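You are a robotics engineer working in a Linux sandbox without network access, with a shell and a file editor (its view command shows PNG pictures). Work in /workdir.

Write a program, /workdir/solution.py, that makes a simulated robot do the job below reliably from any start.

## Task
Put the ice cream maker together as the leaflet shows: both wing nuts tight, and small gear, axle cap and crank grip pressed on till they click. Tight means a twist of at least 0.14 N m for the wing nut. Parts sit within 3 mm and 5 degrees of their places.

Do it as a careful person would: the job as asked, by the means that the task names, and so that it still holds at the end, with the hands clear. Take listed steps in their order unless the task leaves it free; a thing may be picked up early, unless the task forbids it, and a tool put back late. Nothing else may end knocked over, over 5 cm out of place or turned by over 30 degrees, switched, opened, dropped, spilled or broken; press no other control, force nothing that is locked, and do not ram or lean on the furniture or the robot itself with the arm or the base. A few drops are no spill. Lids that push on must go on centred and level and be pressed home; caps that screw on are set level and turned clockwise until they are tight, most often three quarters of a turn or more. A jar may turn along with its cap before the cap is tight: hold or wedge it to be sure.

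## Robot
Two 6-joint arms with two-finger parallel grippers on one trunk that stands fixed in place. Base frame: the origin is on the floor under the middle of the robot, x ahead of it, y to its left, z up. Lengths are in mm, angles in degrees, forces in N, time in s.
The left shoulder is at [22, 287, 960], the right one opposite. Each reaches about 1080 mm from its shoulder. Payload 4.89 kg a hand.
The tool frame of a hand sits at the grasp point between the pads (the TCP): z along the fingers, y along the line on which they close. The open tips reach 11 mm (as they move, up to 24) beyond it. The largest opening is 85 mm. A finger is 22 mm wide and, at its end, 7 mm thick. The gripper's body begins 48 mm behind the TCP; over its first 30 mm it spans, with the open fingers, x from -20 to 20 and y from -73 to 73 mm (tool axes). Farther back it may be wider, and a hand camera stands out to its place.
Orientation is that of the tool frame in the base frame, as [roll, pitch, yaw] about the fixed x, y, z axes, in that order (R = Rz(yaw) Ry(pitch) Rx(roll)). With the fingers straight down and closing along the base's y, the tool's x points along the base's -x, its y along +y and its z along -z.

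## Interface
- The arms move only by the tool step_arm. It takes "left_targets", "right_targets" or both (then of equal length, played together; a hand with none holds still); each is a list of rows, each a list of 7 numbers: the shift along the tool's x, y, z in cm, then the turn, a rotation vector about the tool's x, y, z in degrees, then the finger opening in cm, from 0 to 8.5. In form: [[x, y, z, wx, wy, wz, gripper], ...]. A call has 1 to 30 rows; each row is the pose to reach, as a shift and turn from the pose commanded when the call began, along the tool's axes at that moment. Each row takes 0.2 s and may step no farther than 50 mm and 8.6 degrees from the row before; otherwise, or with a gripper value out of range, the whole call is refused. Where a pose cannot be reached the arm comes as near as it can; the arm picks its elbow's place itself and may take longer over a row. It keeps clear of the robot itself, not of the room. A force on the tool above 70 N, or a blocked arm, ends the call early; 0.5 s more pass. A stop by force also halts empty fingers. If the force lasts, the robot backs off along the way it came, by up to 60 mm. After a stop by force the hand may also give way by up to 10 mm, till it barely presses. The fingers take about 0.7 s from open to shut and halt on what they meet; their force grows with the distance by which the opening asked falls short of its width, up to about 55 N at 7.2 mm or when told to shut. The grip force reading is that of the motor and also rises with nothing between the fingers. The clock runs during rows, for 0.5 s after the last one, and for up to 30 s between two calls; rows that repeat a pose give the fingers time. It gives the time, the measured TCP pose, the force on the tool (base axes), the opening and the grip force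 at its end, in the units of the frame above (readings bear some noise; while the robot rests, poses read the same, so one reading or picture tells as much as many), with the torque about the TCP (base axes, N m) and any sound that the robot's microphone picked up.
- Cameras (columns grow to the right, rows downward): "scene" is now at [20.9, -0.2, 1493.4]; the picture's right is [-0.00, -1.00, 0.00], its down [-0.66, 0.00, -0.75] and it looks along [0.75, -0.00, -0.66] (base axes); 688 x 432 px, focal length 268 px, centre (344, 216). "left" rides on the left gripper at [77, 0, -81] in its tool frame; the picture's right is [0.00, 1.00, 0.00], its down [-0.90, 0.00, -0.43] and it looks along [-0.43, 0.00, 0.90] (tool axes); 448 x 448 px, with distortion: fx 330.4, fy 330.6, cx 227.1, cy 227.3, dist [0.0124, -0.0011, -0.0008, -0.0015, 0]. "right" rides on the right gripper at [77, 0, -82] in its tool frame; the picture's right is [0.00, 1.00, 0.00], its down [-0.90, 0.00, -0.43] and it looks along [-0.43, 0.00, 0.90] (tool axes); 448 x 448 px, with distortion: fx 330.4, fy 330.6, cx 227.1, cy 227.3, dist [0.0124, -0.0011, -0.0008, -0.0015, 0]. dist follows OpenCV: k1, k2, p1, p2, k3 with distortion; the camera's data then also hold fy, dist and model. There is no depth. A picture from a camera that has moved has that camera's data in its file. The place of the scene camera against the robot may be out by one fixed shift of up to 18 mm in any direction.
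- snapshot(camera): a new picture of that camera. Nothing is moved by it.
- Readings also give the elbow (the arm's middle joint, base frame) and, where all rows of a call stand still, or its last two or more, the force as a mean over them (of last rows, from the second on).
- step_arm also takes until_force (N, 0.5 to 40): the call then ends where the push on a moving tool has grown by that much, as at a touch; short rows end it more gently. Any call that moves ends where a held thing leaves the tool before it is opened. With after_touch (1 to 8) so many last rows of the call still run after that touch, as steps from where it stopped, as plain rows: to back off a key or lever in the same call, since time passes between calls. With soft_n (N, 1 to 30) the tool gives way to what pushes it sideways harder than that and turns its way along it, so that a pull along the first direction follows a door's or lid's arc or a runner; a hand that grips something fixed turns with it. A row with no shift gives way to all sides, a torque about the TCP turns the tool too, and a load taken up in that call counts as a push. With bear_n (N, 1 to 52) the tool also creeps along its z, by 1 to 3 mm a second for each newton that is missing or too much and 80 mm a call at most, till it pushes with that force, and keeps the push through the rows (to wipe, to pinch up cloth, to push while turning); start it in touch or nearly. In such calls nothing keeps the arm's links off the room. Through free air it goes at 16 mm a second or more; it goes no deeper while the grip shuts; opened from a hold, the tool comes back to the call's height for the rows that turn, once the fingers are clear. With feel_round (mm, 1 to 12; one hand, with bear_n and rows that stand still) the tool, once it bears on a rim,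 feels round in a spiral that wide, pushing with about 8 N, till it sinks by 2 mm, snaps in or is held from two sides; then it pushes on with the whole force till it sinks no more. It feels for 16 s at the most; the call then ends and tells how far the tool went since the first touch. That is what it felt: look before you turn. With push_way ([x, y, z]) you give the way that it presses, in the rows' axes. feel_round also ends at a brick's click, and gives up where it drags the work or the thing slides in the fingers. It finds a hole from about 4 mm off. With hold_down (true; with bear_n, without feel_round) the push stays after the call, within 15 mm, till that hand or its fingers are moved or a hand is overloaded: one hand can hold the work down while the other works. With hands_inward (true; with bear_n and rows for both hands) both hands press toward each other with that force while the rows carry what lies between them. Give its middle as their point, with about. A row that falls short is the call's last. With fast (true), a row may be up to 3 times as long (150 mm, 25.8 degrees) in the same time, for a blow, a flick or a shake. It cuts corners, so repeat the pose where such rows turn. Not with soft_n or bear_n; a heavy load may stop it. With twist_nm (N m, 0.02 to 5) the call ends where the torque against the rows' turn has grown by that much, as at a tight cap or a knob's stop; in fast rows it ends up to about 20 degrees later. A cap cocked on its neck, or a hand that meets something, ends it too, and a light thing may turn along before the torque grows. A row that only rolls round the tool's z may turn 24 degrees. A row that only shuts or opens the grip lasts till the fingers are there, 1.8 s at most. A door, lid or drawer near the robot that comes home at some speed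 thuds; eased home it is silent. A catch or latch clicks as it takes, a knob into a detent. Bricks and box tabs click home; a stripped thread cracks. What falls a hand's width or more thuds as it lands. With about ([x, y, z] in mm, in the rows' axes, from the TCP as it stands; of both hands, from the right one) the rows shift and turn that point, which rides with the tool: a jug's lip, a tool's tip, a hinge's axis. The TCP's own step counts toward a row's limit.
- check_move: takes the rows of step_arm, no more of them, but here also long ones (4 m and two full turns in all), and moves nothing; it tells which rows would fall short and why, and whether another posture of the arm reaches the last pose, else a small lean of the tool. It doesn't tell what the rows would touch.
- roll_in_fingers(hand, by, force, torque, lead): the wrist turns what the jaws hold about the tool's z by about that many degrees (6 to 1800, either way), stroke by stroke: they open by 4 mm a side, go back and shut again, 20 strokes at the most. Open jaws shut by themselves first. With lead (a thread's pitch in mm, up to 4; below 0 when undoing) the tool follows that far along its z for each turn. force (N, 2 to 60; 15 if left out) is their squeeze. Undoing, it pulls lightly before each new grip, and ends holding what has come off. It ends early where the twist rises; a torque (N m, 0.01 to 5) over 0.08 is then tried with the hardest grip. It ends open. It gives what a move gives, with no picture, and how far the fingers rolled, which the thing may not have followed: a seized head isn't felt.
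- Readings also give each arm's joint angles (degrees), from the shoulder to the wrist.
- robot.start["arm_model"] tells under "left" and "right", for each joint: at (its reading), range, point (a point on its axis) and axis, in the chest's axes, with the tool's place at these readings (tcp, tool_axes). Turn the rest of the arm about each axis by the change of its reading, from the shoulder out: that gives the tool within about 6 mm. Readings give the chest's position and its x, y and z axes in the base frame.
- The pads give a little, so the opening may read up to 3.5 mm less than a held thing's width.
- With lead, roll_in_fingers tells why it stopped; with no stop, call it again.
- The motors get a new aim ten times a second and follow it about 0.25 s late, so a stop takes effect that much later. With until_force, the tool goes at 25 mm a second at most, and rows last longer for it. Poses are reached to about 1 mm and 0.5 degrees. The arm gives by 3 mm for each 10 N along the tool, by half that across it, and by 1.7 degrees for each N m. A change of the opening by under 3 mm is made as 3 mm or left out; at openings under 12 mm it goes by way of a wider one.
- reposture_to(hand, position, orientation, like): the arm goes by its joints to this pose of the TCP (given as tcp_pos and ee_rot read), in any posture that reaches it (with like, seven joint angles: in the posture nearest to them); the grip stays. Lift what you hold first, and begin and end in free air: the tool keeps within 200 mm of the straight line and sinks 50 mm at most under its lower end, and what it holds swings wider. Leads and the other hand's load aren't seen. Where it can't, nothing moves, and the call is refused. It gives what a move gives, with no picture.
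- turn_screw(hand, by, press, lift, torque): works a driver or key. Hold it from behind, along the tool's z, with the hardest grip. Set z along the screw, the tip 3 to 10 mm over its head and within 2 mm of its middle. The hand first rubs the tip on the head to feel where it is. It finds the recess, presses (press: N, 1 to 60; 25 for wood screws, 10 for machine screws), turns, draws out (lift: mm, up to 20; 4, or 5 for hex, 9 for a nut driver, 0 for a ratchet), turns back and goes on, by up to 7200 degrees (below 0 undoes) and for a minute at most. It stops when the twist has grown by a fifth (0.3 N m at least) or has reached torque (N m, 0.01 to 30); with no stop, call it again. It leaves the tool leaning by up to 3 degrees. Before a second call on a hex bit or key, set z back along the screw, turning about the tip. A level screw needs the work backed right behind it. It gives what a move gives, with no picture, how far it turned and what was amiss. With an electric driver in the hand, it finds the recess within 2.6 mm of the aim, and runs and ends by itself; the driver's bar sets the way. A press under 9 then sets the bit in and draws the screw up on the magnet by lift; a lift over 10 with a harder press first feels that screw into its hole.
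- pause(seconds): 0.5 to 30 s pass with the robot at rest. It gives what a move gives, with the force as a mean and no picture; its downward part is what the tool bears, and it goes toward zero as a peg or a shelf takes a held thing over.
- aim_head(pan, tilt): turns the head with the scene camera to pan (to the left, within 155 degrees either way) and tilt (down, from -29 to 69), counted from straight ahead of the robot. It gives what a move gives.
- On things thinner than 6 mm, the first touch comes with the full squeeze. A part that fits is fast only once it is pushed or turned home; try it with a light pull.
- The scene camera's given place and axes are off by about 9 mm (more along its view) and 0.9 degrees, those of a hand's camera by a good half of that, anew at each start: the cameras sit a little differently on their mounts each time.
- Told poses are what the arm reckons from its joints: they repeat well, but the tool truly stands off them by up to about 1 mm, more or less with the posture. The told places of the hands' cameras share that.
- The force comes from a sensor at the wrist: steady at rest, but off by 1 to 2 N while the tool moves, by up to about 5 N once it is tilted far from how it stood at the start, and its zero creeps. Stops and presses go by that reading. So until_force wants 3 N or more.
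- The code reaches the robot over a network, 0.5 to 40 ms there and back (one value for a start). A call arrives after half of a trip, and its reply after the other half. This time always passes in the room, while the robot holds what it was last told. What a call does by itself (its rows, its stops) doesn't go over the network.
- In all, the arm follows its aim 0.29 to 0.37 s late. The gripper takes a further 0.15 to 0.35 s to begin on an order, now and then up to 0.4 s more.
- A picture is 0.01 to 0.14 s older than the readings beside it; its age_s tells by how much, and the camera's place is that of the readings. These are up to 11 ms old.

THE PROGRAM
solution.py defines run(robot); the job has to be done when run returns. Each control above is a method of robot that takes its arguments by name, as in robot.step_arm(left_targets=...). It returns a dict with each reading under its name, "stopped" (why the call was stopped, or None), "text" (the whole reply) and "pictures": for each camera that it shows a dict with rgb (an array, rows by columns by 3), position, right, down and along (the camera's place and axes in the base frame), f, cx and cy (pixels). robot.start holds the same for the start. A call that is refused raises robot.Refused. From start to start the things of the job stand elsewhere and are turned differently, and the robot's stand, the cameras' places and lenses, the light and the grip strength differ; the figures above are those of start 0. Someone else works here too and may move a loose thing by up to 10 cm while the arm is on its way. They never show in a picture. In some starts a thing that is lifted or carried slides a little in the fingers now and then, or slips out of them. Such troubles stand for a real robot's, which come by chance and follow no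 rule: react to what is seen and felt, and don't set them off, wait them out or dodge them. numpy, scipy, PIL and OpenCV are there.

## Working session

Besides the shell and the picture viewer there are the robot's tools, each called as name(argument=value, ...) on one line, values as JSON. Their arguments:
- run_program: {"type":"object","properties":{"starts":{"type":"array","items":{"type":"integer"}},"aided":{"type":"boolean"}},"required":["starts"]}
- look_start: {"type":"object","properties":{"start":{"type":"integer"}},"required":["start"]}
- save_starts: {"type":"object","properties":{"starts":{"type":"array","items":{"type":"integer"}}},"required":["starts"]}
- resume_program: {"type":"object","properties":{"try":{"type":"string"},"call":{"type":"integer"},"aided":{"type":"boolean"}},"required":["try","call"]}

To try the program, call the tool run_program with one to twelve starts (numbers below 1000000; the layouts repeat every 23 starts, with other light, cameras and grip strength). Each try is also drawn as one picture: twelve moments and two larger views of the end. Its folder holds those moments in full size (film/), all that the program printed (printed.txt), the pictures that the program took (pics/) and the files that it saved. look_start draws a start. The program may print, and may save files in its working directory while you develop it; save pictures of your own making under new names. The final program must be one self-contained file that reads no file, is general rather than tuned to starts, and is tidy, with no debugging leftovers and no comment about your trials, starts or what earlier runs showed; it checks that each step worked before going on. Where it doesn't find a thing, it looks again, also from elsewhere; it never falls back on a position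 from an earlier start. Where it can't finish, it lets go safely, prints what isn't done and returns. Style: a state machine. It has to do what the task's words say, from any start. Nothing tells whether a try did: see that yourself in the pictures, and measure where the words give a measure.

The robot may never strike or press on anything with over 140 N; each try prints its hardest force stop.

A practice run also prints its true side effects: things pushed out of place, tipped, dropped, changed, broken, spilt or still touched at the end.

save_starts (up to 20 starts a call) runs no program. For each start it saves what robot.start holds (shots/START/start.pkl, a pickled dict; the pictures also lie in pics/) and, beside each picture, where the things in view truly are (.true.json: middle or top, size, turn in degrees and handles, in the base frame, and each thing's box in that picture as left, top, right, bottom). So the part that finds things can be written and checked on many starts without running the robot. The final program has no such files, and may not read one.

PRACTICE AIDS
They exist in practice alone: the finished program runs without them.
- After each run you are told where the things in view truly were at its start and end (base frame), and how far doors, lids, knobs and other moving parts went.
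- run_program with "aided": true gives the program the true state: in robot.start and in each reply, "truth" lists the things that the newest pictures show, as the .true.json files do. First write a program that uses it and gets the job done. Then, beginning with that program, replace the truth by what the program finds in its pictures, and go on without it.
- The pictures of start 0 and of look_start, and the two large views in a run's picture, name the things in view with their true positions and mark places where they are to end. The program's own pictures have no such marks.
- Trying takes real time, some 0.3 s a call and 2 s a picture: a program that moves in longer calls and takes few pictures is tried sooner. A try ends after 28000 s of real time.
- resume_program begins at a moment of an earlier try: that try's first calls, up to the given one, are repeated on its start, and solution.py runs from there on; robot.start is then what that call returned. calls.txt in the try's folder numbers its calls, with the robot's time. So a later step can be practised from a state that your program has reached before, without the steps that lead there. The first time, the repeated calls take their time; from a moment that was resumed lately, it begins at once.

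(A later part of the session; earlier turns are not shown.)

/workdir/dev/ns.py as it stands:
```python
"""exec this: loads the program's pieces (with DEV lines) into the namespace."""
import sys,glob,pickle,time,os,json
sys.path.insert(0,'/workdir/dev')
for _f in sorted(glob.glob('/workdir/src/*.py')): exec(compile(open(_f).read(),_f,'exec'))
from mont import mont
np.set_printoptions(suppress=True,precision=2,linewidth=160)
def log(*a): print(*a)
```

```bash
cd /workdir; cat dev/drops.py; grep -h "^Setback.*\(slipped\|not in the hand\)" runs/0{28,29,31}_*/printed.txt | sed 's/left \|right //' | sort | uniq -c | sort -rn; cat dev/t_drop.py
```

```text
import sys,glob,re
for run in sorted(glob.glob('/workdir/runs/%s*/log.txt'%sys.argv[1])):
    L=open(run).read().splitlines()
    for i,l in enumerate(L):
        if l.startswith('!!') and ('left the tool' in l or 'not in the hand' in l):
            j=max(k for k in range(i) if L[k].startswith('plan '))
            st=[x for x in L[:i] if x.startswith('==')][-1]
            print(run.split('/')[-2][-3:],st.split(' call')[0],'|',re.sub(r'.*roll','roll',L[j])[:70])
            for x in [x for x in L[j:i] if x.startswith('    . ')][-3:]:
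                x=re.sub(r'T\[.*?\] ','',x); x=re.sub(r'; the comm.*?one','',x); print('    ',x[6:150].replace(', ',','))
            nx=[k for k in range(i,len(L)) if L[k].startswith(('look ','check '))][:1]
            for k in nx: print('     ->',L[k][:60],L[k+1][10:].split('; ice')[0][:150])
     11 Setback (gear bridge): the part is not in the hand
      4 Setback (can cover): the part is not in the hand
      3 Setback (wing nut): the part is not in the hand
      2 Setback (wing nut): the part has slipped out of the hand
      2 Setback (dasher): the part has slipped out of the hand
      2 Setback (cream can): the part is not in the hand
      1 Setback (gear bridge): the part has slipped out of the hand
      1 Setback (flanged bush): the part is not in the hand
"""t_drop.py SEED N: plans for parts dropped at random places."""
exec(open('/workdir/dev/ns.py').read()); exec(open('/workdir/dev/data.py').read())
cv2.setNumThreads(1)
class R: start=pickle.load(open('/workdir/shots/0/start.pkl','rb'))
L=Link(R); arms=[Arm(L,h) for h in('left','right')]
def case(seed):
    rng=np.random.default_rng(seed); i,k=int(rng.integers(23)),seed%12
    board,poses=pickle.load(open(RUNS[i]+'/scene.pkl','rb')); scene=Scene(board)
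    for t,p in zip(scene.things,poses): t.pose=p
    if scene.tub.pose[0,0]<0: scene.tub.pose=scene.tub.pose@frame(rotation=turn(UP,180))
    for st in STEPS[:k+1]:
        th=[t for t in scene.things if t.kind.name==st.name and not t.step][0]
        if st is not STEPS[k]: th.pose=scene.tub.pose@frame(st.seat); th.step=st
    rel=scene.relief(th); p0=th.middle; th.lose(p0)
    for _ in range(500):
        spot=p0+rng.uniform(0,.8)*(scene.tub.pose[:3,3]-p0)+rng.normal(0,45,3); rests=th.kind.rests
        rot=turn(UP,rng.uniform(0,360))@rests[rng.integers(len(rests))]; pose=resting(th.shape,rot,spot,0)
        h=rel.under(apply(pose,th.skin))
        if np.ptp(h)<1 and h.max()<761 and -180<spot[0]-board[0,3]<205 and abs(spot[1]-board[1,3])<480: break
    th.pose=shifted(pose,UP*h.max()); seat=scene.tub.pose@frame(st.seat)@frame(UP*st.proud)
    goals=alike(seat,0 if st.name=='nut' else th.kind.period); lift=max(HOVER,st.gates[0][1]+8)-st.seat[2]-st.proud+15
    return i,st,th,scene,goals,lift
if __name__=='__main__':
  for seed in range(int(sys.argv[1]),int(sys.argv[1])+int(sys.argv[2])):
    i,st,th,scene,goals,lift=case(seed); t0=time.time(); hop=plan_hop(Space(scene.relief(th),scene.board,scene.leaflet),arms,th,goals,lift)
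    print(seed,i,st.name,'price %.1f'%hop.price,'w',hop.width,'abs',th.middle.round(),'rel',(th.middle-scene.tub.pose[:3,3])[:2].round(),'tilt %.0f'%tilt_of(th.pose),'%.0fs'%(time.time()-t0),flush=True)
```

```bash
cd /workdir && ls && ls src dev && wc -l src/* && cat src/70_planning*
```

```text
dev
pics
runs
shots
solution.py
src
start0
dev:
98_stress.py
ba.py
base0.py
build.py
c.sh
collect.py
data.py
drops.py
dry.py
ed.py
exp.py
g1.py
g2.py
g3.py
geo.py
head.py
keep
lg.sh
lib0.py
m.png
m1.png
m2.png
mock.py
mont.py
notes.py
ns.py
resurvey.py
show.py
t_board.py
t_drop.py
t_find.py
t_head.py
t_leaf.py
t_nut.py
t_plan.py
t_surveys.py
t_why.py
tl.sh
truth.py
x0.py

src:
00_head.py
05_dev.py
10_geometry.py
20_shapes.py
25_parts.py
30_vision.py
40_finding.py
55_arms.py
60_space.py
70_planning.py
80_handling.py
90_assembly.py
99_dev.py
    16 src/00_head.py
     7 src/05_dev.py
   150 src/10_geometry.py
    82 src/20_shapes.py
    61 src/25_parts.py
   228 src/30_vision.py
   353 src/40_finding.py
   197 src/55_arms.py
    90 src/60_space.py
   183 src/70_planning.py
   107 src/80_handling.py
   532 src/90_assembly.py
    15 src/99_dev.py
  2021 total
# ---------------------------------------------------------------- planning grasps

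DETOUR, HOVER = 3.0, 138.0

# Tool poses in a part's frame that meet the same width; only exact ones serve to build the part in.
Grasps = namedtuple('Grasps', 'poses prices width exact')
# One carrying of a part from a start: to a landing on the mat, or without one into the machine.
Hop = namedtuple('Hop', 'price arm start grasp width landing')


def pinches(spot, width, depths, most_lean=56, azimuths=(0,), asides=(-7, -4, 0, 4, 7), floor=-99, price=0, exact=True):
    """Grasps that have a spot of a part so deep behind the fingers' ends, and keep these over a floor."""
    poses, prices, tip = [], [], fingertip(width)
    for azimuth, lean in itertools.product(azimuths, range(-most_lean, most_lean + 1, 8)):
        axes = tool_axes(azimuth, lean)
        for depth, aside in itertools.product(depths, asides):
            pose = frame(spot - axes @ (aside, 0, tip - depth), axes)
            if apply(pose, [(-11, 0, tip), (11, 0, tip)])[:, 2].min() > floor:
                poses.append(pose)
                prices.append(price + 3 / depth + (aside / 9) ** 2)
    return Grasps(np.array(poses), np.array(prices), width, exact)


def wing_pinches():
    """Grasps on the two edges of one wing of a lying nut."""
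    across, _, along = turn((0, 1, 0), 25).T
    poses, prices = [], []
    for side, pitch, depth, flip in itertools.product((-1, 1), range(-8, 33, 8), (3, 4.5), (0, 180)):
        axes = np.c_[along, side * across, (0, side, 0)] @ turn((0, 1, 0), pitch)
        poses.append(frame(12.5 * along + 5.3 * across - axes @ (-11, 0, fingertip(9) - depth), axes @ turn(UP, flip)))
        prices.append(3 / depth + abs(pitch) / 20)
    return Grasps(np.array(poses), np.array(prices), 9.2, False)


def closings(points):
    """Where level jaws would hold points given in their axes: the tool's places, the widths and the prices."""
    x, y, z = points.T
    sideways, ahead = (a.reshape(-1, 1) for a in np.meshgrid(np.linspace(x.min() - 5, x.max() + 5, 13),
                                                             z.min() + np.linspace(3, min(np.ptp(z), 38), 8)))
    inner, outer = ((abs(x - sideways) < 11 + margin) & (z < ahead + margin) for margin in (-1.5, 1.5))

    def ends(covered, values):
        return np.array([np.where(covered, sign * values, -99).max(axis=1) for sign in (1, -1)])

    both = ends(outer, y)
    widths = both.sum(axis=0)
    twist = np.max([widths - ends(outer, y + 0.06 * lever).sum(axis=0) for lever in (x, -x, z, -z)], axis=0) / 0.06
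    good = ((both - ends(inner, y)).max(axis=0) < 0.7) & (widths > 5) & (widths < 70) & (twist < 0.22 * widths)
    places = np.c_[sideways, (both[0] - both[1]) / 2, ahead[:, 0] - fingertip(widths)][good]
    return places, widths[good], 3 + abs(places[:, 0]) / 15 + 5 * np.maximum(twist, 0)[good] / widths[good]


def improvised(space, arms, shape, pose):
    """Rough grasps that suit a part just as it lies."""
    skin = apply(pose, shape.skin(int(45 * shape.radius)))
    middle, found = skin.mean(axis=0), []
    for azimuth, lean, skew in itertools.product(range(0, 180, 10), range(-48, 49, 12), (-12, 0, 12)):
        axes = tool_axes(azimuth, lean) @ turn((1, 0, 0), skew)
        for place, width, price in zip(*closings((skin - middle) @ axes)):
            found += [(frame(middle + axes @ place, axes * flip), price, 2 * np.ceil(width / 2))
                      for flip in ((1, 1, 1), (-1, -1, 1))]
    for width in sorted({width for _, _, width in found}):
        tools, prices = map(np.array, zip(*[(tool, price) for tool, price, met in found if met == width]))
        totals = prices + tool_prices(space, arms, tools, width, 'take').min(axis=0)
        best = np.argsort(totals)[:min(25, np.isfinite(totals).sum())]
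        if len(best):
            yield Grasps(inverse(pose) @ tools[best], prices[best], width, False)


ROUND = range(0, 360, 15)
GRASPS = {
    'can': [pinches((0, 40.5, 78), 4.5, (12, 16), 32, asides=(0,), floor=0),
            pinches((0, 40.5, 78), 4.5, (10,), asides=(0,), price=3, exact=False)],
    'dasher': [pinches((0, 0, 110), 9.6, (7,), 48, ROUND[:12], (0,)),
               pinches((0, 0, 106), 9.6, (2, 3, 4), 72, price=2)],
    'cover': [pinches((0, 0, 17.5), 23.6, (2, 3, 4.5), floor=12)],
    'bridge': [pinches((AXLE_X, 0, 27), 9.4, (8,), 48, ROUND, (0,), 10.5),
               *[pinches((0, y, 4.5), 28, (3, 5), 24, (-90, 90), price=0.5) for y in (-40, 40)]],
    'nut': [pinches((0, 0, 5), 14, (2, 3, 4), 32), wing_pinches(),
            pinches((0, 0, 14), 2.7, (2.5, 4), 16, floor=9.2, price=1),
            pinches((0, 0, 12.2), 33, (2, 3), 176, (90,), (-5, 0, 5), price=4, exact=False)],
    'bush': [pinches((0, 0, 12.5), 24, (2, 3, 4.5, 7), 176)],
    'spacer': [pinches((0, 0, 5), 24, (2, 3, 4), 120)],
    'gear': [pinches((0, 0, 5.5), 34.3, (2, 3, 4)), pinches((0, 0, 5), 35.5, (4,), 64, (90,), price=3, exact=False)],
    'wheel': [pinches((PIN_X, 0, 23), 7.8, (5, 8), 48, ROUND, (0,), 11.5)],
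    'cap': [pinches((0, 0, 7.5), 18.2, (2, 3, 4.5, 6), 176)],
    'grip': [pinches((0, 0, 27), 22.6, (5, 8), 176)],
}

# Grasps on the left end of the bridge from outside, the lower the better.
BRIDGE_END = pinches((0, STUD_Y, 3), 53.4, (6,), 64, (-90,), (0,))
BRIDGE_END = BRIDGE_END._replace(prices=-5 * BRIDGE_END.poses[:, 2, 2] + 9 * (BRIDGE_END.poses[:, 1, 2] > 0))

# How a part may be let go on the mat, and how it then rests.
SET_DOWNS = {
    **{name: [(STANDING, STANDING)] for name in GRASPS},
    **{name: [(STANDING, STANDING), (KINDS[name].rests[-1],) * 2] for name in ('bush', 'cap', 'grip')},
    'dasher': [(lying(90, 90), lying(90, 90))],
    'nut': [(STANDING, STANDING), (lying(24), STANDING), (lying(88), lying(90))],
}


def alike(pose, period):
    """The poses that differ from a pose by a turn about its axis; a round part's first has its x level."""
    start = 0 if period else heading(pose[2, :2]) + 90
    return np.array([pose @ frame(rotation=turn(UP, start + angle)) for angle in range(0, 360, period or 15)])


def posture_price(tools, building):
    """Upright hands with level jaws are best; for building in, the camera should look straight down."""
    lean, skew = np.degrees(np.arccos(np.clip(-tools[:, 2, 2], -1, 1))), tools[:, 2, 1]
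    sight = unit(tools[:, :3, :3] @ (-77, 0, 105))[:, 2]
    return np.where(lean < 72, (lean / 60) ** 2 + 6 * skew ** 2 + building * 1.5 * (1 - sight ** 2), np.inf)


def tool_prices(space, arms, tools, width, purpose, lift=READY):
    """For each arm the prices of tool poses that are to take a part, to leave it or to build it in."""
    prices = np.tile(posture_price(tools, purpose == 'build'), (len(arms), 1))
    alive = np.isfinite(prices[0])
    prices[:, alive] += [space.strain(arm, tools[alive], lift) for arm in arms]
    alive = np.isfinite(prices).any(axis=0)
    prices[:, alive] += space.crowding(tools[alive], width, 9 if purpose == 'leave' else 1.5)
    return prices


def grasp_prices(space, arms, families, poses, purpose, lift=READY):
    """For each arm, each of a part's alike poses and each grasp, the price of holding the part so."""
    tables = []
    for family in families:
        tools = (poses[:, None] @ family.poses).reshape(-1, 4, 4)
        prices = tool_prices(space, arms, tools, family.width, purpose, lift).reshape(len(arms), len(poses), -1)
        tables.append(prices + family.prices / 2 + (np.inf if purpose == 'build' and not family.exact else 0))
    return np.concatenate(tables, axis=2)


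def landings(space, kind, rotation):
    """The ways to set a part down on the mat, each as its pose when let go and its pose at rest."""
    ways = SET_DOWNS[kind.name]
    rest = min(kind.rests, key=lambda rest: angle_between(rest[2], rotation[2]))
    if kind.name != 'dasher' and min(abs(let_go[2, 2] - rotation[2, 2]) for let_go, _ in ways) > 0.2:
        level = turn(UP, -heading(rotation[:, 0])) @ rotation
        ways = [*ways, (level, swing(level @ rest[2], UP) @ level)]
    for spot, (let_go, rest) in itertools.product(space.free_spots(5), ways):
        for yawed in headings(kind, let_go, 30):
            way = [resting(kind.shape, turn_, spot, space.board[2, 3]) for turn_ in (yawed, yawed @ let_go.T @ rest)]
            if space.room.under(apply(way[0], kind.shape.skin(150))).min() > 8:
                yield way


def cheapest_hop(space, arms, thing, families, ways, goals, lift):
    """The first hop of the cheapest chain of hops over the given landings into the machine."""
    def prices(pose, purpose):
        return grasp_prices(space, arms, families, alike(pose, thing.kind.period), purpose)

    starts, take = alike(thing.pose, thing.kind.period), prices(thing.pose, 'take')
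    poses = np.concatenate([family.poses for family in families])
    for failed in thing.failed_grasps:
        take += 2 * (abs((starts[:, None] @ poses - failed) / (0.2, 0.2, 0.2, 6)).max(axis=(2, 3)) < 1)
    ends = grasp_prices(space, arms, families, goals, 'build', lift).min(axis=1)[None]
    if ways:
        leave, retake = (np.array([prices(way[k], purpose).min(axis=1) for way in ways])
                         for k, purpose in enumerate(('leave', 'take')))
        for _ in range(3):
            onward = (retake + ends.min(axis=0)).min(axis=(1, 2), keepdims=True)
            ends = np.concatenate([ends[:1], leave + DETOUR + onward])
    totals = take.min(axis=1) + ends
    end, arm, grasp = np.unravel_index(np.argmin(totals), totals.shape)
    start = starts[np.argmin(take[arm, :, grasp])]
    width = [family.width for family in families for _ in family.prices][grasp]
    return Hop(totals.min(), arms[arm], start, poses[grasp], width, ways[end - 1] if end else None)


def plan_hop(space, arms, thing, goals, lift):
    """How to carry a loose part next: straight in if that is easy, else by way of the mat."""
    families = GRASPS[thing.kind.name]
    hop = cheapest_hop(space, arms, thing, families, [], goals, lift)
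    if hop.price > DETOUR + 2.5:
        ways = list(landings(space, thing.kind, thing.pose[:3, :3]))
        hop = cheapest_hop(space, arms, thing, families, ways, goals, lift)
        if hop.price > 5 * DETOUR:
            rough = improvised(space, arms, thing.shape, alike(thing.pose, thing.kind.period)[0])
            hop = cheapest_hop(space, arms, thing, [*families, *rough], ways, goals, lift)
    return hop
```

```bash
cd /workdir && cat src/90_assembly*
```

```text
# ---------------------------------------------------------------- the state machine

MOST_SETBACKS = 14
TIGHT, FORK_SHUT, FORK_OPEN = 0.24, 17.0, 44.0
MOST_PECKS = 13
BRIDGE_TWISTS = [0, 0.8, -0.8]
MESH_TWISTS = [0, *[side * 1.1 * k for k in range(1, 7) for side in (1, -1)]]


def likeliest(spots, misses):
    """Which of some spots about a hole's supposed middle is likeliest to be over it, after the misses."""
    holes = lattice((4, 4, 0), 0.25)

    def chances(points):
        return 0.9 / (1 + np.linalg.norm(np.reshape(points, (-1, 1, 3))[..., :2] - holes[:, :2], axis=2) ** 6)

    return np.argmax(chances(spots) @ ((1 + dot(holes, holes)) ** -2 * np.prod(1 - chances(misses), axis=0)))


class Assembly:
    """Each state is a method that returns the next one; trouble of any kind leads to recover."""

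    def __init__(self, robot):
        self.robot, self.crew = robot, Crew(robot)
        self.link, self.scene = self.crew.link, None
        self.step, self.thing, self.hop, self.arm = None, None, None, None
        self.sureness, self.spin, self.helper, self.onward = 0.0, 0.0, None, None
        self.setbacks, self.hops, self.surveys, self.misses = 0, 0, 0, 0

    def run(self):
        state = self.find_table
        while state:
            log('==', state.__name__, self.step and self.step.title, 'call', CALLS[0], 'time', self.link.readings['time'])  #DEV
            try:
                state = state()
            except Exception as trouble:
                log('!! TROUBLE', repr(trouble), '' if isinstance(trouble, Trouble) else __import__('traceback').format_exc())  #DEV
                print(f'Setback ({self.step.title if self.step else "survey"}): {trouble}')
                self.setbacks, self.onward = self.setbacks + 1, getattr(trouble, 'onward', None)
                spare = MOST_SETBACKS + 3 - self.setbacks
                state = self.recover if spare > 0 else self.give_up if spare == 0 else self.report

    # ---- finding

    def find_table(self):
        """Finds the board roughly with the head's camera."""
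        picture = self.robot.start['pictures']['scene']
        for pan in (0, 25, -25, None):
            middle, share = spot_board(View(picture, told_pose(picture)))
            if share > 0.45:
                self.scene = self.crew.scene = Scene(frame(middle))
                return self.survey
            if pan is not None:
                self.robot.aim_head(pan=pan, tilt=42)
                picture = self.link.snapshot('scene')
        return self.report

    def overview(self):
        """Pictures of the whole board; the first ones also serve to calibrate the hands' cameras."""
        views = []
        for arm in self.crew.arms:
            self.arm = arm
            some = self.crew.survey(arm, (0, 25, -25)[self.surveys % 3])
            if not self.surveys:
                arm.correction = calibrate(some)
                for view in some:
                    view.pose = told_pose(view.picture) @ arm.correction
            views += some
        self.surveys += 1
        self.scene.refit_board(views)
        return views

    def least_merit(self):
        """A doubtful find of a lost part counts only once a whole search has shown nothing better."""
        return SURE if self.thing and not self.misses else FOUND

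    def survey(self):
        """Looks everywhere for the things that are missing."""
        views, scene = self.overview(), self.scene
        scene.search(views, scene.board[:3, 3], (300, 480), self.least_merit())
        if scene.tub.pose is None or self.step and self.wanted().pose is None:
            self.misses += 1
            raise Trouble('something is missing')
        scene.tub.pose = frame(scene.tub.pose[:3, 3], turn(UP, wrap(heading(scene.tub.pose[:3, 0]), 180)))
        return self.choose

    def get_bearings(self):
        """Finds the board and the machine anew, as a thing may be gone because all was pushed aside."""
        self.scene.refit_machine(self.overview())
        return self.choose

    def undone(self):
        done = [thing.step for thing in self.scene.things if thing.fast] if self.scene else []
        return [step for step in STEPS if step not in done]

    def wanted(self):
        """The part for the step; of two, one that is in place comes first, and then one that has been found."""
        things = [t for t in self.scene.things if t.kind.name == self.step.name and t.step in (None, self.step)]
        return min(things, key=lambda t: (t.step is None, t.pose is None, t is not self.thing))

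    def choose(self):
        """Takes up the first step of the leaflet that is not done."""
        if self.scene.tub.pose is None:
            return self.survey
        if not self.undone():
            return self.withdraw
        self.step = self.undone()[0]
        self.thing = self.wanted()
        if self.thing.step:
            return self.check
        return self.seek if self.thing.pose is None else self.look

    def seek(self):
        """Looks for a lost part around its last place, from other sides each time, and then everywhere."""
        if self.thing.last_seen is not None:
            spot = np.append(self.thing.last_seen[:2], BOARD_TOP)
            views = self.crew.views_of(spot, 120, 3, best_lean=(22, 46, 10)[self.misses % 3])
            self.scene.search(views, spot, (150, 150), self.least_merit())
        return self.survey if self.wanted().pose is None else self.choose

    def look(self):
        """Finds the part's pose anew from close by."""
        thing = self.thing
        views = self.crew.views_of(thing.middle, thing.shape.radius, 2 + (len(thing.kind.rests) > 1), thing)
        self.scene.prepare(views, thing)
        fits = [one for ground in self.scene.grounds(thing) for one in (
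            match(thing.kind, thing.middle, views, ground), settle_on(thing.kind, thing.pose, views, ground))]
        score, pose = max(fits, key=first)
        log('look', score, show(pose)); note('look', views, [(thing.shape, pose)]); truth(thing)  #DEV
        self.sureness = agreement(thing.shape, pose, views)
        if score < FOUND or self.sureness < SEEN:
            self.scene.false_leads.append(thing.middle)
            thing.lose(thing.middle)
            raise Trouble('the part is not where it was', self.get_bearings)
        thing.pose, thing.last_seen, self.misses = pose, None, 0
        return self.plan

    # ---- taking and leaving

    def rest(self):
        """How high the part's foot rests in the machine before it is fastened."""
        return self.step.seat[2] + self.step.proud

    def seat(self):
        """Where the part's foot belongs; the place of the crank grip turns with the wheel."""
        pose = self.scene.tub.pose @ frame(self.step.seat)
        if self.step.name == 'grip':
            pose[:2, 3] = apply(self.scene.built('wheel').pose, (PIN_X, 0, 10))[:2]
        return pose

    def goals(self):
        """The poses in which the part may rest there."""
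        return np.array([self.seat() @ frame(UP * self.step.proud, turn(UP, spin)) for spin in self.spins()])

    def spins(self):
        return range(0, 360, self.step.name != 'nut' and self.thing.kind.period or 15)

    def headroom(self):
        """How high over that rest the part is brought: just over its first gate, but clear of the studs."""
        return max(HOVER, self.step.gates[0][1] + 8) - self.rest()

    def plan(self):
        self.hop = plan_hop(self.crew.space(self.thing), self.crew.arms, self.thing, self.goals(), self.headroom() + 15)
        self.hops += 1
        log('plan', describe(self.thing), self.hop.price, self.hop.arm.name, 'w', self.hop.width, 'lean', tilt_of(self.hop.start @ self.hop.grasp @ frame(rotation=UPSIDE_DOWN)), 'to', self.hop.landing and show(self.hop.landing[0]))  #DEV
        if not np.isfinite(self.hop.price) or self.hops > 4 * len(STEPS):
            raise Trouble('no grasp suits the part')
        self.arm, self.thing.pose = self.hop.arm, self.hop.start
        return self.pick

    def pick(self):
        arm, thing, hop = self.arm, self.thing, self.hop
        self.crew.travel(arm, backed(thing.pose @ hop.grasp, READY), hop.width + SPARE)
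        view = arm.photograph()
        self.scene.prepare([view], thing)
        score, pose = track(thing.shape, thing.pose, [view], (2, 2, 0.15, 0.7, 0.7, 2), lattice((8, 8, 0), 1))
        log('ready', score, 'of', self.sureness, show(inverse(thing.pose) @ pose)); note('ready', [view], [(thing.shape, pose)]); truth(thing)  #DEV
        if score < 0.5 * self.sureness:
            raise Trouble('the part has moved')
        thing.pose, tool = pose, pose @ hop.grasp
        thing.failed_grasps.append(tool)
        if max(gap(arm.aim, backed(tool, READY))) > 2:
            arm.move(backed(tool, READY))
        if arm.creep(tool, 5, 4.5) > 3:
            raise Trouble('the fingers met something')
        if not self.link.readings['stopped']:
            arm.settle(tool)
        arm.grip(0)
        held = inverse(arm.pose) @ thing.pose
        jaws = held @ hop.grasp
        held = shifted(turned(held, swing(jaws[:3, 1], (0, 1, 0)), jaws[:3, 3]), (0, -jaws[1, 3], 0))
        thing.pose, thing.held, self.link.sounds = None, held, []
        self.make_sure_of_load()
        if arm.shift(UP * 14, 5, until_force=15):
            raise Trouble('the part is caught')
        self.make_sure_of_load()
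        return self.set_down if hop.landing else self.line_up

    def holding(self):
        return 0.4 * self.hop.width < self.arm.width < self.hop.width + 6

    def make_sure_of_load(self):
        if not self.holding():
            raise Trouble('the part is not in the hand')

    def let_go(self):
        """Opens the hand and draws it back; the part stays where it is."""
        arm, thing = self.arm, self.thing
        thing.pose, thing.held = arm.pose @ thing.held, None
        arm.grip(max(self.hop.width, arm.width) + SPARE)
        arm.move(arm.in_reach(backed(arm.aim, READY)), 15)

    def set_down(self):
        """Leaves the part on the mat, where a better grasp can be had."""
        arm, thing, space = self.arm, self.thing, self.crew.space()
        start, landing = self.hop.start, self.hop.landing
        ways = [landing] if landing else [(start, start), *landings(space, thing.kind, start[:3, :3])]
        tools = np.array([alike(way[0], thing.kind.period) @ inverse(thing.held) for way in ways])
        prices = tool_prices(space, [arm], tools.reshape(-1, 4, 4), self.hop.width, 'leave')[0]
        prices += [(way[0][2, 3] - BOARD_TOP) / 10 for way in ways for _ in tools[0]]
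        way, spin = np.unravel_index(np.argmin(prices), tools.shape[:2])
        tool = tools[way, spin]
        self.crew.travel(arm, shifted(tool, UP * 22))
        self.make_sure_of_load()
        arm.creep(shifted(tool, UP * -3), 2.5, 4)
        log('set down', show(arm.pose @ thing.held))  #DEV
        self.let_go()
        thing.pose = ways[way][1]
        return self.choose if self.setbacks < MOST_SETBACKS else self.withdraw

    # ---- building in

    def sight(self, base):
        """Refits the part in the hand, the machine and the part of it that comes next from a new picture."""
        self.make_sure_of_load()
        view = self.arm.photograph()
        if self.scene.refit_held(self.thing, view) < GLIMPSED and self.thing.shape.radius < 30:
            raise Trouble('the part sits badly in the hand')
        self.scene.refit_machine([view])
        if base is not self.scene.tub:
            self.scene.refit_part(base, [view])

    def line_up(self):
        """Holds the part over its place, turned as suits the arm best."""
        for again in range(3):
            tools = self.goals() @ inverse(self.thing.held)
            prices = tool_prices(self.crew.space(), [self.arm], tools, self.hop.width, 'build', self.headroom())[0]
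            prices += [gap(tool, self.arm.pose)[1] / (30 if again else 300) for tool in tools]
            if not np.isfinite(prices.min()):
                raise Trouble('this grasp does not suit the machine')
            self.spin, hover = self.spins()[np.argmin(prices)], shifted(tools[np.argmin(prices)], UP * self.headroom())
            if again and max(gap(self.arm.pose, hover)) < 5:
                break
            self.crew.travel(self.arm, hover)
            self.sight(self.scene.built(self.step.gates[0][0]))
        return self.insert

    def foot(self):
        """The height of the foot of the part in the hand over the tub's."""
        return (self.arm.pose @ self.thing.held - self.scene.tub.pose)[2, 3]

    def centred(self, base, height, twist=0):
        """The pose of the part with its foot at a height, centred on a part of the machine."""
        tub, spin = self.scene.tub.pose, self.spin + twist
        if self.step.name == 'wheel':
            spin -= wrap(heading(self.scene.built('gear').pose[:3, 0]) - heading(tub[:3, 0]), 36) * 10 / 28
        if base.kind.name == 'gear':
            spot = (self.arm.pose @ self.thing.held)[:3, 3]
        else:
            spot = apply(base.pose, np.subtract((*self.step.seat[:2], height), base.step.seat if base.step else 0))
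        return frame((*spot[:2], tub[2, 3] + height), tub[:3, :3] @ turn(UP, spin))

    def pass_gate(self, base, height, floor):
        """Lowers the part through a gate; where it lands on a rim, it tries the spots around."""
        arm, thing, misses, meshing = self.arm, self.thing, [], base.kind.name == 'gear'
        through, bottom = height - min(4.5, 0.55 * (height - floor)), floor - 4 * (floor < self.rest() + 1)
        twists = MESH_TWISTS if meshing else BRIDGE_TWISTS if self.step.name == 'bridge' else [0]
        if self.foot() > height + 14:
            if arm.creep(self.centred(base, height + 7) @ inverse(thing.held), 5, 5) > 4:
                raise Trouble('the part met something on its way down')
            self.sight(base)
        for attempt, twist in zip(range(MOST_PECKS), itertools.cycle(twists)):
            if self.foot() < through:
                return
            if attempt in (2, 6) and not meshing:
                arm.shift(UP * 4, 4)
                self.sight(base)
            goal = self.centred(base, max(self.foot(), height + 2.5), twist)
            if gap(goal, arm.pose @ thing.held)[1] > (1 if len(twists) == 1 else 0.45):
                arm.move(goal @ inverse(thing.held))
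            off = (arm.pose @ thing.held - goal)[:3, 3]
            steps = lattice((3, 3, 0), 1) * (not meshing) - off.round() * (1, 1, 0)
            tried = [(tool @ thing.held - goal)[:3, 3] for tool, other in misses if other == twist]
            arm.peck(steps[likeliest(off + steps, tried)], max(-off[2].round(), 0), self.foot() - bottom, 4)
            log('peck', attempt, 'off', (arm.pose @ thing.held - goal)[:2, 3], 'foot', self.foot(), 'gate', height)  #DEV
            self.make_sure_of_load()
            misses.append((arm.pose, twist))
            if self.foot() > through and not meshing:
                arm.shift(UP * (through - 2 - self.foot()), 1.5, until_force=10)
                log('  push', (arm.pose @ thing.held - goal)[:2, 3], 'foot', self.foot())  #DEV
        if self.foot() > through:
            raise Trouble('the part finds no way in')

    def insert(self):
        gates, rest = self.step.gates, self.rest()
        for (name, height), floor in zip(gates, [height + 6 for _, height in gates[1:]] + [rest]):
            self.pass_gate(self.scene.built(name), height, floor)
        if self.foot() > rest + 1.5 or not self.link.readings['stopped']:
            self.arm.shift(UP * (rest - 8 - self.foot()), 2, until_force=6)
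        log('seated', self.foot(), 'of', rest)  #DEV
        self.make_sure_of_load()
        self.let_go()
        self.note_in_place(self.thing.pose)
        return self.check

    def note_in_place(self, pose):
        self.thing.pose = upright(frame((*pose[:2, 3], self.scene.tub.pose[2, 3] + self.rest()), pose[:3, :3]))
        self.thing.step, self.thing.last_seen, self.thing.failed_grasps = self.step, None, []

    # ---- fastening

    def steady(self):
        """Has the hand that is farther from the nut hold the bridge's other end, lest the tub turn along."""
        side, pose = -np.sign(self.step.seat[1]), self.scene.built('bridge').pose
        helper = self.arm = self.crew.arms[int(side < 0)]
        tools = pose @ frame(rotation=turn(UP, 90 - 90 * side)) @ BRIDGE_END.poses
        prices = tool_prices(self.crew.space(), [helper], tools, BRIDGE_END.width, 'take')[0] + BRIDGE_END.prices
        if not np.isfinite(prices.min()):
            raise Trouble('no hand gets there')
        tool = tools[np.argmin(prices)]
        log('steady', helper.name, 'price', prices.min(), show(inverse(self.scene.tub.pose) @ tool))  #DEV
        self.crew.travel(helper, backed(tool, READY), BRIDGE_END.width + SPARE)
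        self.helper = helper
        if helper.creep(tool, 5, 4.5) > 3:
            raise Trouble('the fingers met something')
        helper.settle(tool)
        helper.grip(BRIDGE_END.width - 5)
        if helper.width < BRIDGE_END.width - 4:
            raise Trouble('the bridge is not in the hand')
        self.arm = self.crew.other(helper)
        return self.screw

    def release_bridge(self):
        helper, self.helper = self.helper, None
        if helper:
            helper.grip(BRIDGE_END.width + SPARE)
            helper.move(helper.in_reach(backed(helper.aim, READY)), 15)

    def fork_point(self):
        return apply(self.scene.built('bridge').pose, (*self.step.seat[:2], 15))

    def screw(self):
        """Turns the nut down by half turns: with the fingers as a loose fork about its wings, at last in a grip."""
        arm, nut = self.arm, self.thing
        forks = np.array([backed(frame(rotation=tool_axes(heading(self.fork_point() - arm.base), lean)), 22)
                          for lean in range(17)])
        fork = forks[np.argmin(np.minimum(arm.strain(frame(self.fork_point()) @ forks), 99) + 80 * forks[:, 2, 2])]
        start = (heading(nut.pose[:3, 0] @ fork[:3, :3]) + 125) % 180 - 125

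        def over_wings(height):
            return arm.in_reach(frame(self.fork_point() + UP * height) @ fork @ frame(rotation=turn(UP, start)))

        def rolled():
            return heading(arm.pose[:3, 0] @ fork[:3, :3])

        self.crew.go(arm, over_wings(35), FORK_OPEN)
        view = arm.photograph()
        self.scene.refit_machine([view])
        self.scene.refit_part(self.scene.built('bridge'), [view])
        arm.move(over_wings(22), rest=0)
        if arm.creep(over_wings(0), 4, 5) > 3:
            raise Trouble('the fingers met something')
        arm.settle(over_wings(0))
        loose_strokes, twist = min(2 * (nut.pose[2, 3] - self.seat()[2, 3]) - 3, 10), 0
        log('screw lean', tilt_of(fork @ frame(rotation=UPSIDE_DOWN)), 'loose', loose_strokes)  #DEV
        for stroke in range(17):
            slack = arm.reading('ft_torque')[2]
            arm.opening, pace, end = (FORK_SHUT, 23.9, 95) if stroke < loose_strokes else (0, 9.5, 85)
            while rolled() < end - 5 and not twist:
                if not arm.roll(end - rolled(), pace, twist_nm=0.1):
                    break
                twist = self.tighten(slack)
            log('stroke', stroke, 'angle', rolled(), 'twist', twist)  #DEV
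            arm.opening = FORK_OPEN
            if twist:
                break
            arm.roll(-95 - end, 23.9)
        arm.grip(FORK_OPEN)
        arm.shift(UP * 35, 15)
        self.release_bridge()
        nut.fast = twist > TIGHT
        if not nut.fast:
            raise Trouble('the nut is not tight')
        print(f'The {self.step.title} is tight: {twist:.2f} N m.')
        return self.check

    def tighten(self, slack):
        """Turns on in small steps and gives the twist that the nut has borne, or 0 if it still runs freely."""
        self.arm.opening = 0
        for step in range(13):
            self.arm.roll(3.5, 4)
            twist = self.arm.reading('ft_torque')[2] - slack
            if twist > TIGHT:
                return twist
            if step > 5 and twist < 0.085:
                break
        return 0

    def press(self):
        """Presses on the part's top with the edge of the fingers, harder and harder, till it clicks."""
        thing, opening = self.thing, 14.0 * (self.step.name == 'gear')
        top = apply(thing.pose, (0, 0, thing.shape.vertices[:, 2].max()))
        edges = [frame(-axes @ (9.5 * np.sign(lean), 0, fingertip(opening)), axes)
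                 for lean in range(-52, 53, 8) if abs(lean) > 8 for axes in [tool_axes(way, lean) for way in ROUND]]
        tools = frame(top + UP * 2) @ np.array(edges)
        prices = tool_prices(self.crew.space(thing), self.crew.arms, tools, opening - SPARE, 'take')
        prices += [[gap(tool, arm.pose)[1] / 200 + (arm is not self.arm) for tool in tools] for arm in self.crew.arms]
        if not np.isfinite(prices.min()):
            raise Trouble('no hand gets there')
        hand, best = np.unravel_index(np.argmin(prices), prices.shape)
        touch, arm = shifted(edges[best], top), self.crew.arms[hand]
        self.arm = arm
        self.crew.travel(arm, shifted(touch, UP * 30), opening)
        arm.move(shifted(touch, UP * 8))
        slack = arm.reading('wrist_force')
        arm.move(shifted(touch, UP * -4), 1.5, until_force=3.5)
        for force in np.linspace(0, self.step.press, 11)[1:]:
            if self.link.heard('snap') or (touch - arm.pose)[2, 3] > self.step.proud + 5:
                break
            arm.bear(self.thrust() * force - (arm.reading('wrist_force') - slack))
        arm.shift(UP * 50, 15)
        if not self.link.heard('snap'):
            raise Trouble('the part did not click')
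        return self.check

    def thrust(self):
        """The way a pressed part pushes back; the grip is pressed toward the axle lest it lever the cap off."""
        if self.step.name != 'grip':
            return UP
        return UP + 0.35 * self.scene.built('wheel').pose[:3, 0]

    # ---- checking

    def heed_sounds(self):
        """A click tells that the part is fast, and a pop that the axle cap is no longer."""
        if self.step.press and self.link.heard('snap'):
            self.thing.fast = True
        if self.link.heard('pop') and self.step.name == 'grip':
            self.scene.built('cap').fast = False
        self.link.sounds = []

    def find_in_machine(self, views):
        """The agreement and the pose of the part at its seat, where it may also sit high or cocked."""
        shape, seat = self.thing.shape, frame(self.seat()[:3, 3], upright(self.thing.pose)[:3, :3])
        turns = set(np.linspace(-0.5, 0.5, 13)[1:] * (self.thing.kind.period % 360))
        self.scene.prepare(views, self.thing)
        score, pose = track(shape, seat, views, (1, 1, 0.5, 1, 1, 3), lattice((3, 3, 6), 1) + UP * 6,
                            spun(seat, UP, turns, seat[:3, 3]))
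        if score < 0.4 and not self.thing.fast:
            angles = np.arange(1, 4) * min(15, 300 / shape.radius)
            cocked = [one for axis in circle(1, 8) for one in spun(seat, (*axis, 0), angles, apply(seat, shape.middle))]
            score, pose = track(shape, pose, views, (1, 1, 1, 1, 1, 3), lattice((6, 6, 6), 1.5) + UP * 6, cocked,
                                (0.1, 0.1))
        return score, pose

    def check(self):
        """Looks whether the part sits where it should, and has it fastened if it is not fast yet."""
        thing, step = self.thing, self.step
        self.heed_sounds()
        views = self.crew.views_of(thing.middle, thing.shape.radius, 2, thing, arm=self.arm, best_lean=46)
        if not self.scene.refit_machine(views):
            raise Trouble('the machine is not where it was', self.get_bearings)
        score, pose = self.find_in_machine(views)
        off = (pose - self.seat())[:3, 3]
        log('check', score, 'off', off, 'tilt', tilt_of(pose), 'yaw', heading(pose[:3, 0])); note('check', views, [(thing.shape, pose)]); truth(thing)  #DEV
        if score > SEEN:
            thing.pose = pose
        if thing.fast:
            return self.choose
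        if score < SEEN:
            thing.lose(self.seat()[:3, 3])
            raise Trouble('the part is not in the machine')
        if np.hypot(*off[:2]) > 3 or off[2] > step.proud + 2.5 or tilt_of(pose) > 5:
            thing.step, self.sureness = None, score
            raise Trouble('the part is out of place', self.plan)
        if step.name == 'bridge':
            thing.pose = self.scene.tub.pose @ BRIDGE_SEAT
        thing.fast = not step.proud
        return self.choose if thing.fast else self.press if step.press else self.steady

    # ---- trouble and the end

    def recover(self):
        """Gets the hand clear, with its part set down safely, and starts the step again."""
        arm, thing, onward = self.arm, self.thing, self.onward or self.choose
        self.release_bridge()
        if thing and thing.held is not None:
            if self.holding():
                self.hop = self.hop._replace(landing=None)
                if not arm.shift(UP * 35, 5, until_force=15):
                    return self.set_down
                self.let_go()
            else:
                pose = arm.pose @ thing.held
                thing.lose(apply(pose, thing.shape.middle))
                if np.hypot(*(pose - self.goals()[0])[:2, 3]) < 12:
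                    self.note_in_place(pose)
                    onward = self.check
                arm.grip(max(self.hop.width, arm.width) + SPARE)
        if arm and arm.pose[2, 3] < BOARD_TOP + 220:
            arm.move(arm.in_reach(backed(arm.pose, 40)), 10, until_force=15)
        return onward if self.setbacks < MOST_SETBACKS else self.withdraw

    def give_up(self):
        """When even recovering fails: lowers what the hand holds till it rests on something, and lets go."""
        if self.thing and self.thing.held is not None:
            self.arm.shift(UP * (BOARD_TOP - self.arm.pose[2, 3]), 5, until_force=5)
            self.let_go()
        return self.withdraw

    def withdraw(self):
        self.crew.park(*self.crew.arms)
        return self.report

    def report(self):
        undone = ', '.join(step.title for step in self.undone())
        print(f'Not done: {undone}.' if undone else 'The ice cream maker is put together.')
        return None


def run(robot):
    Assembly(robot).run()
```

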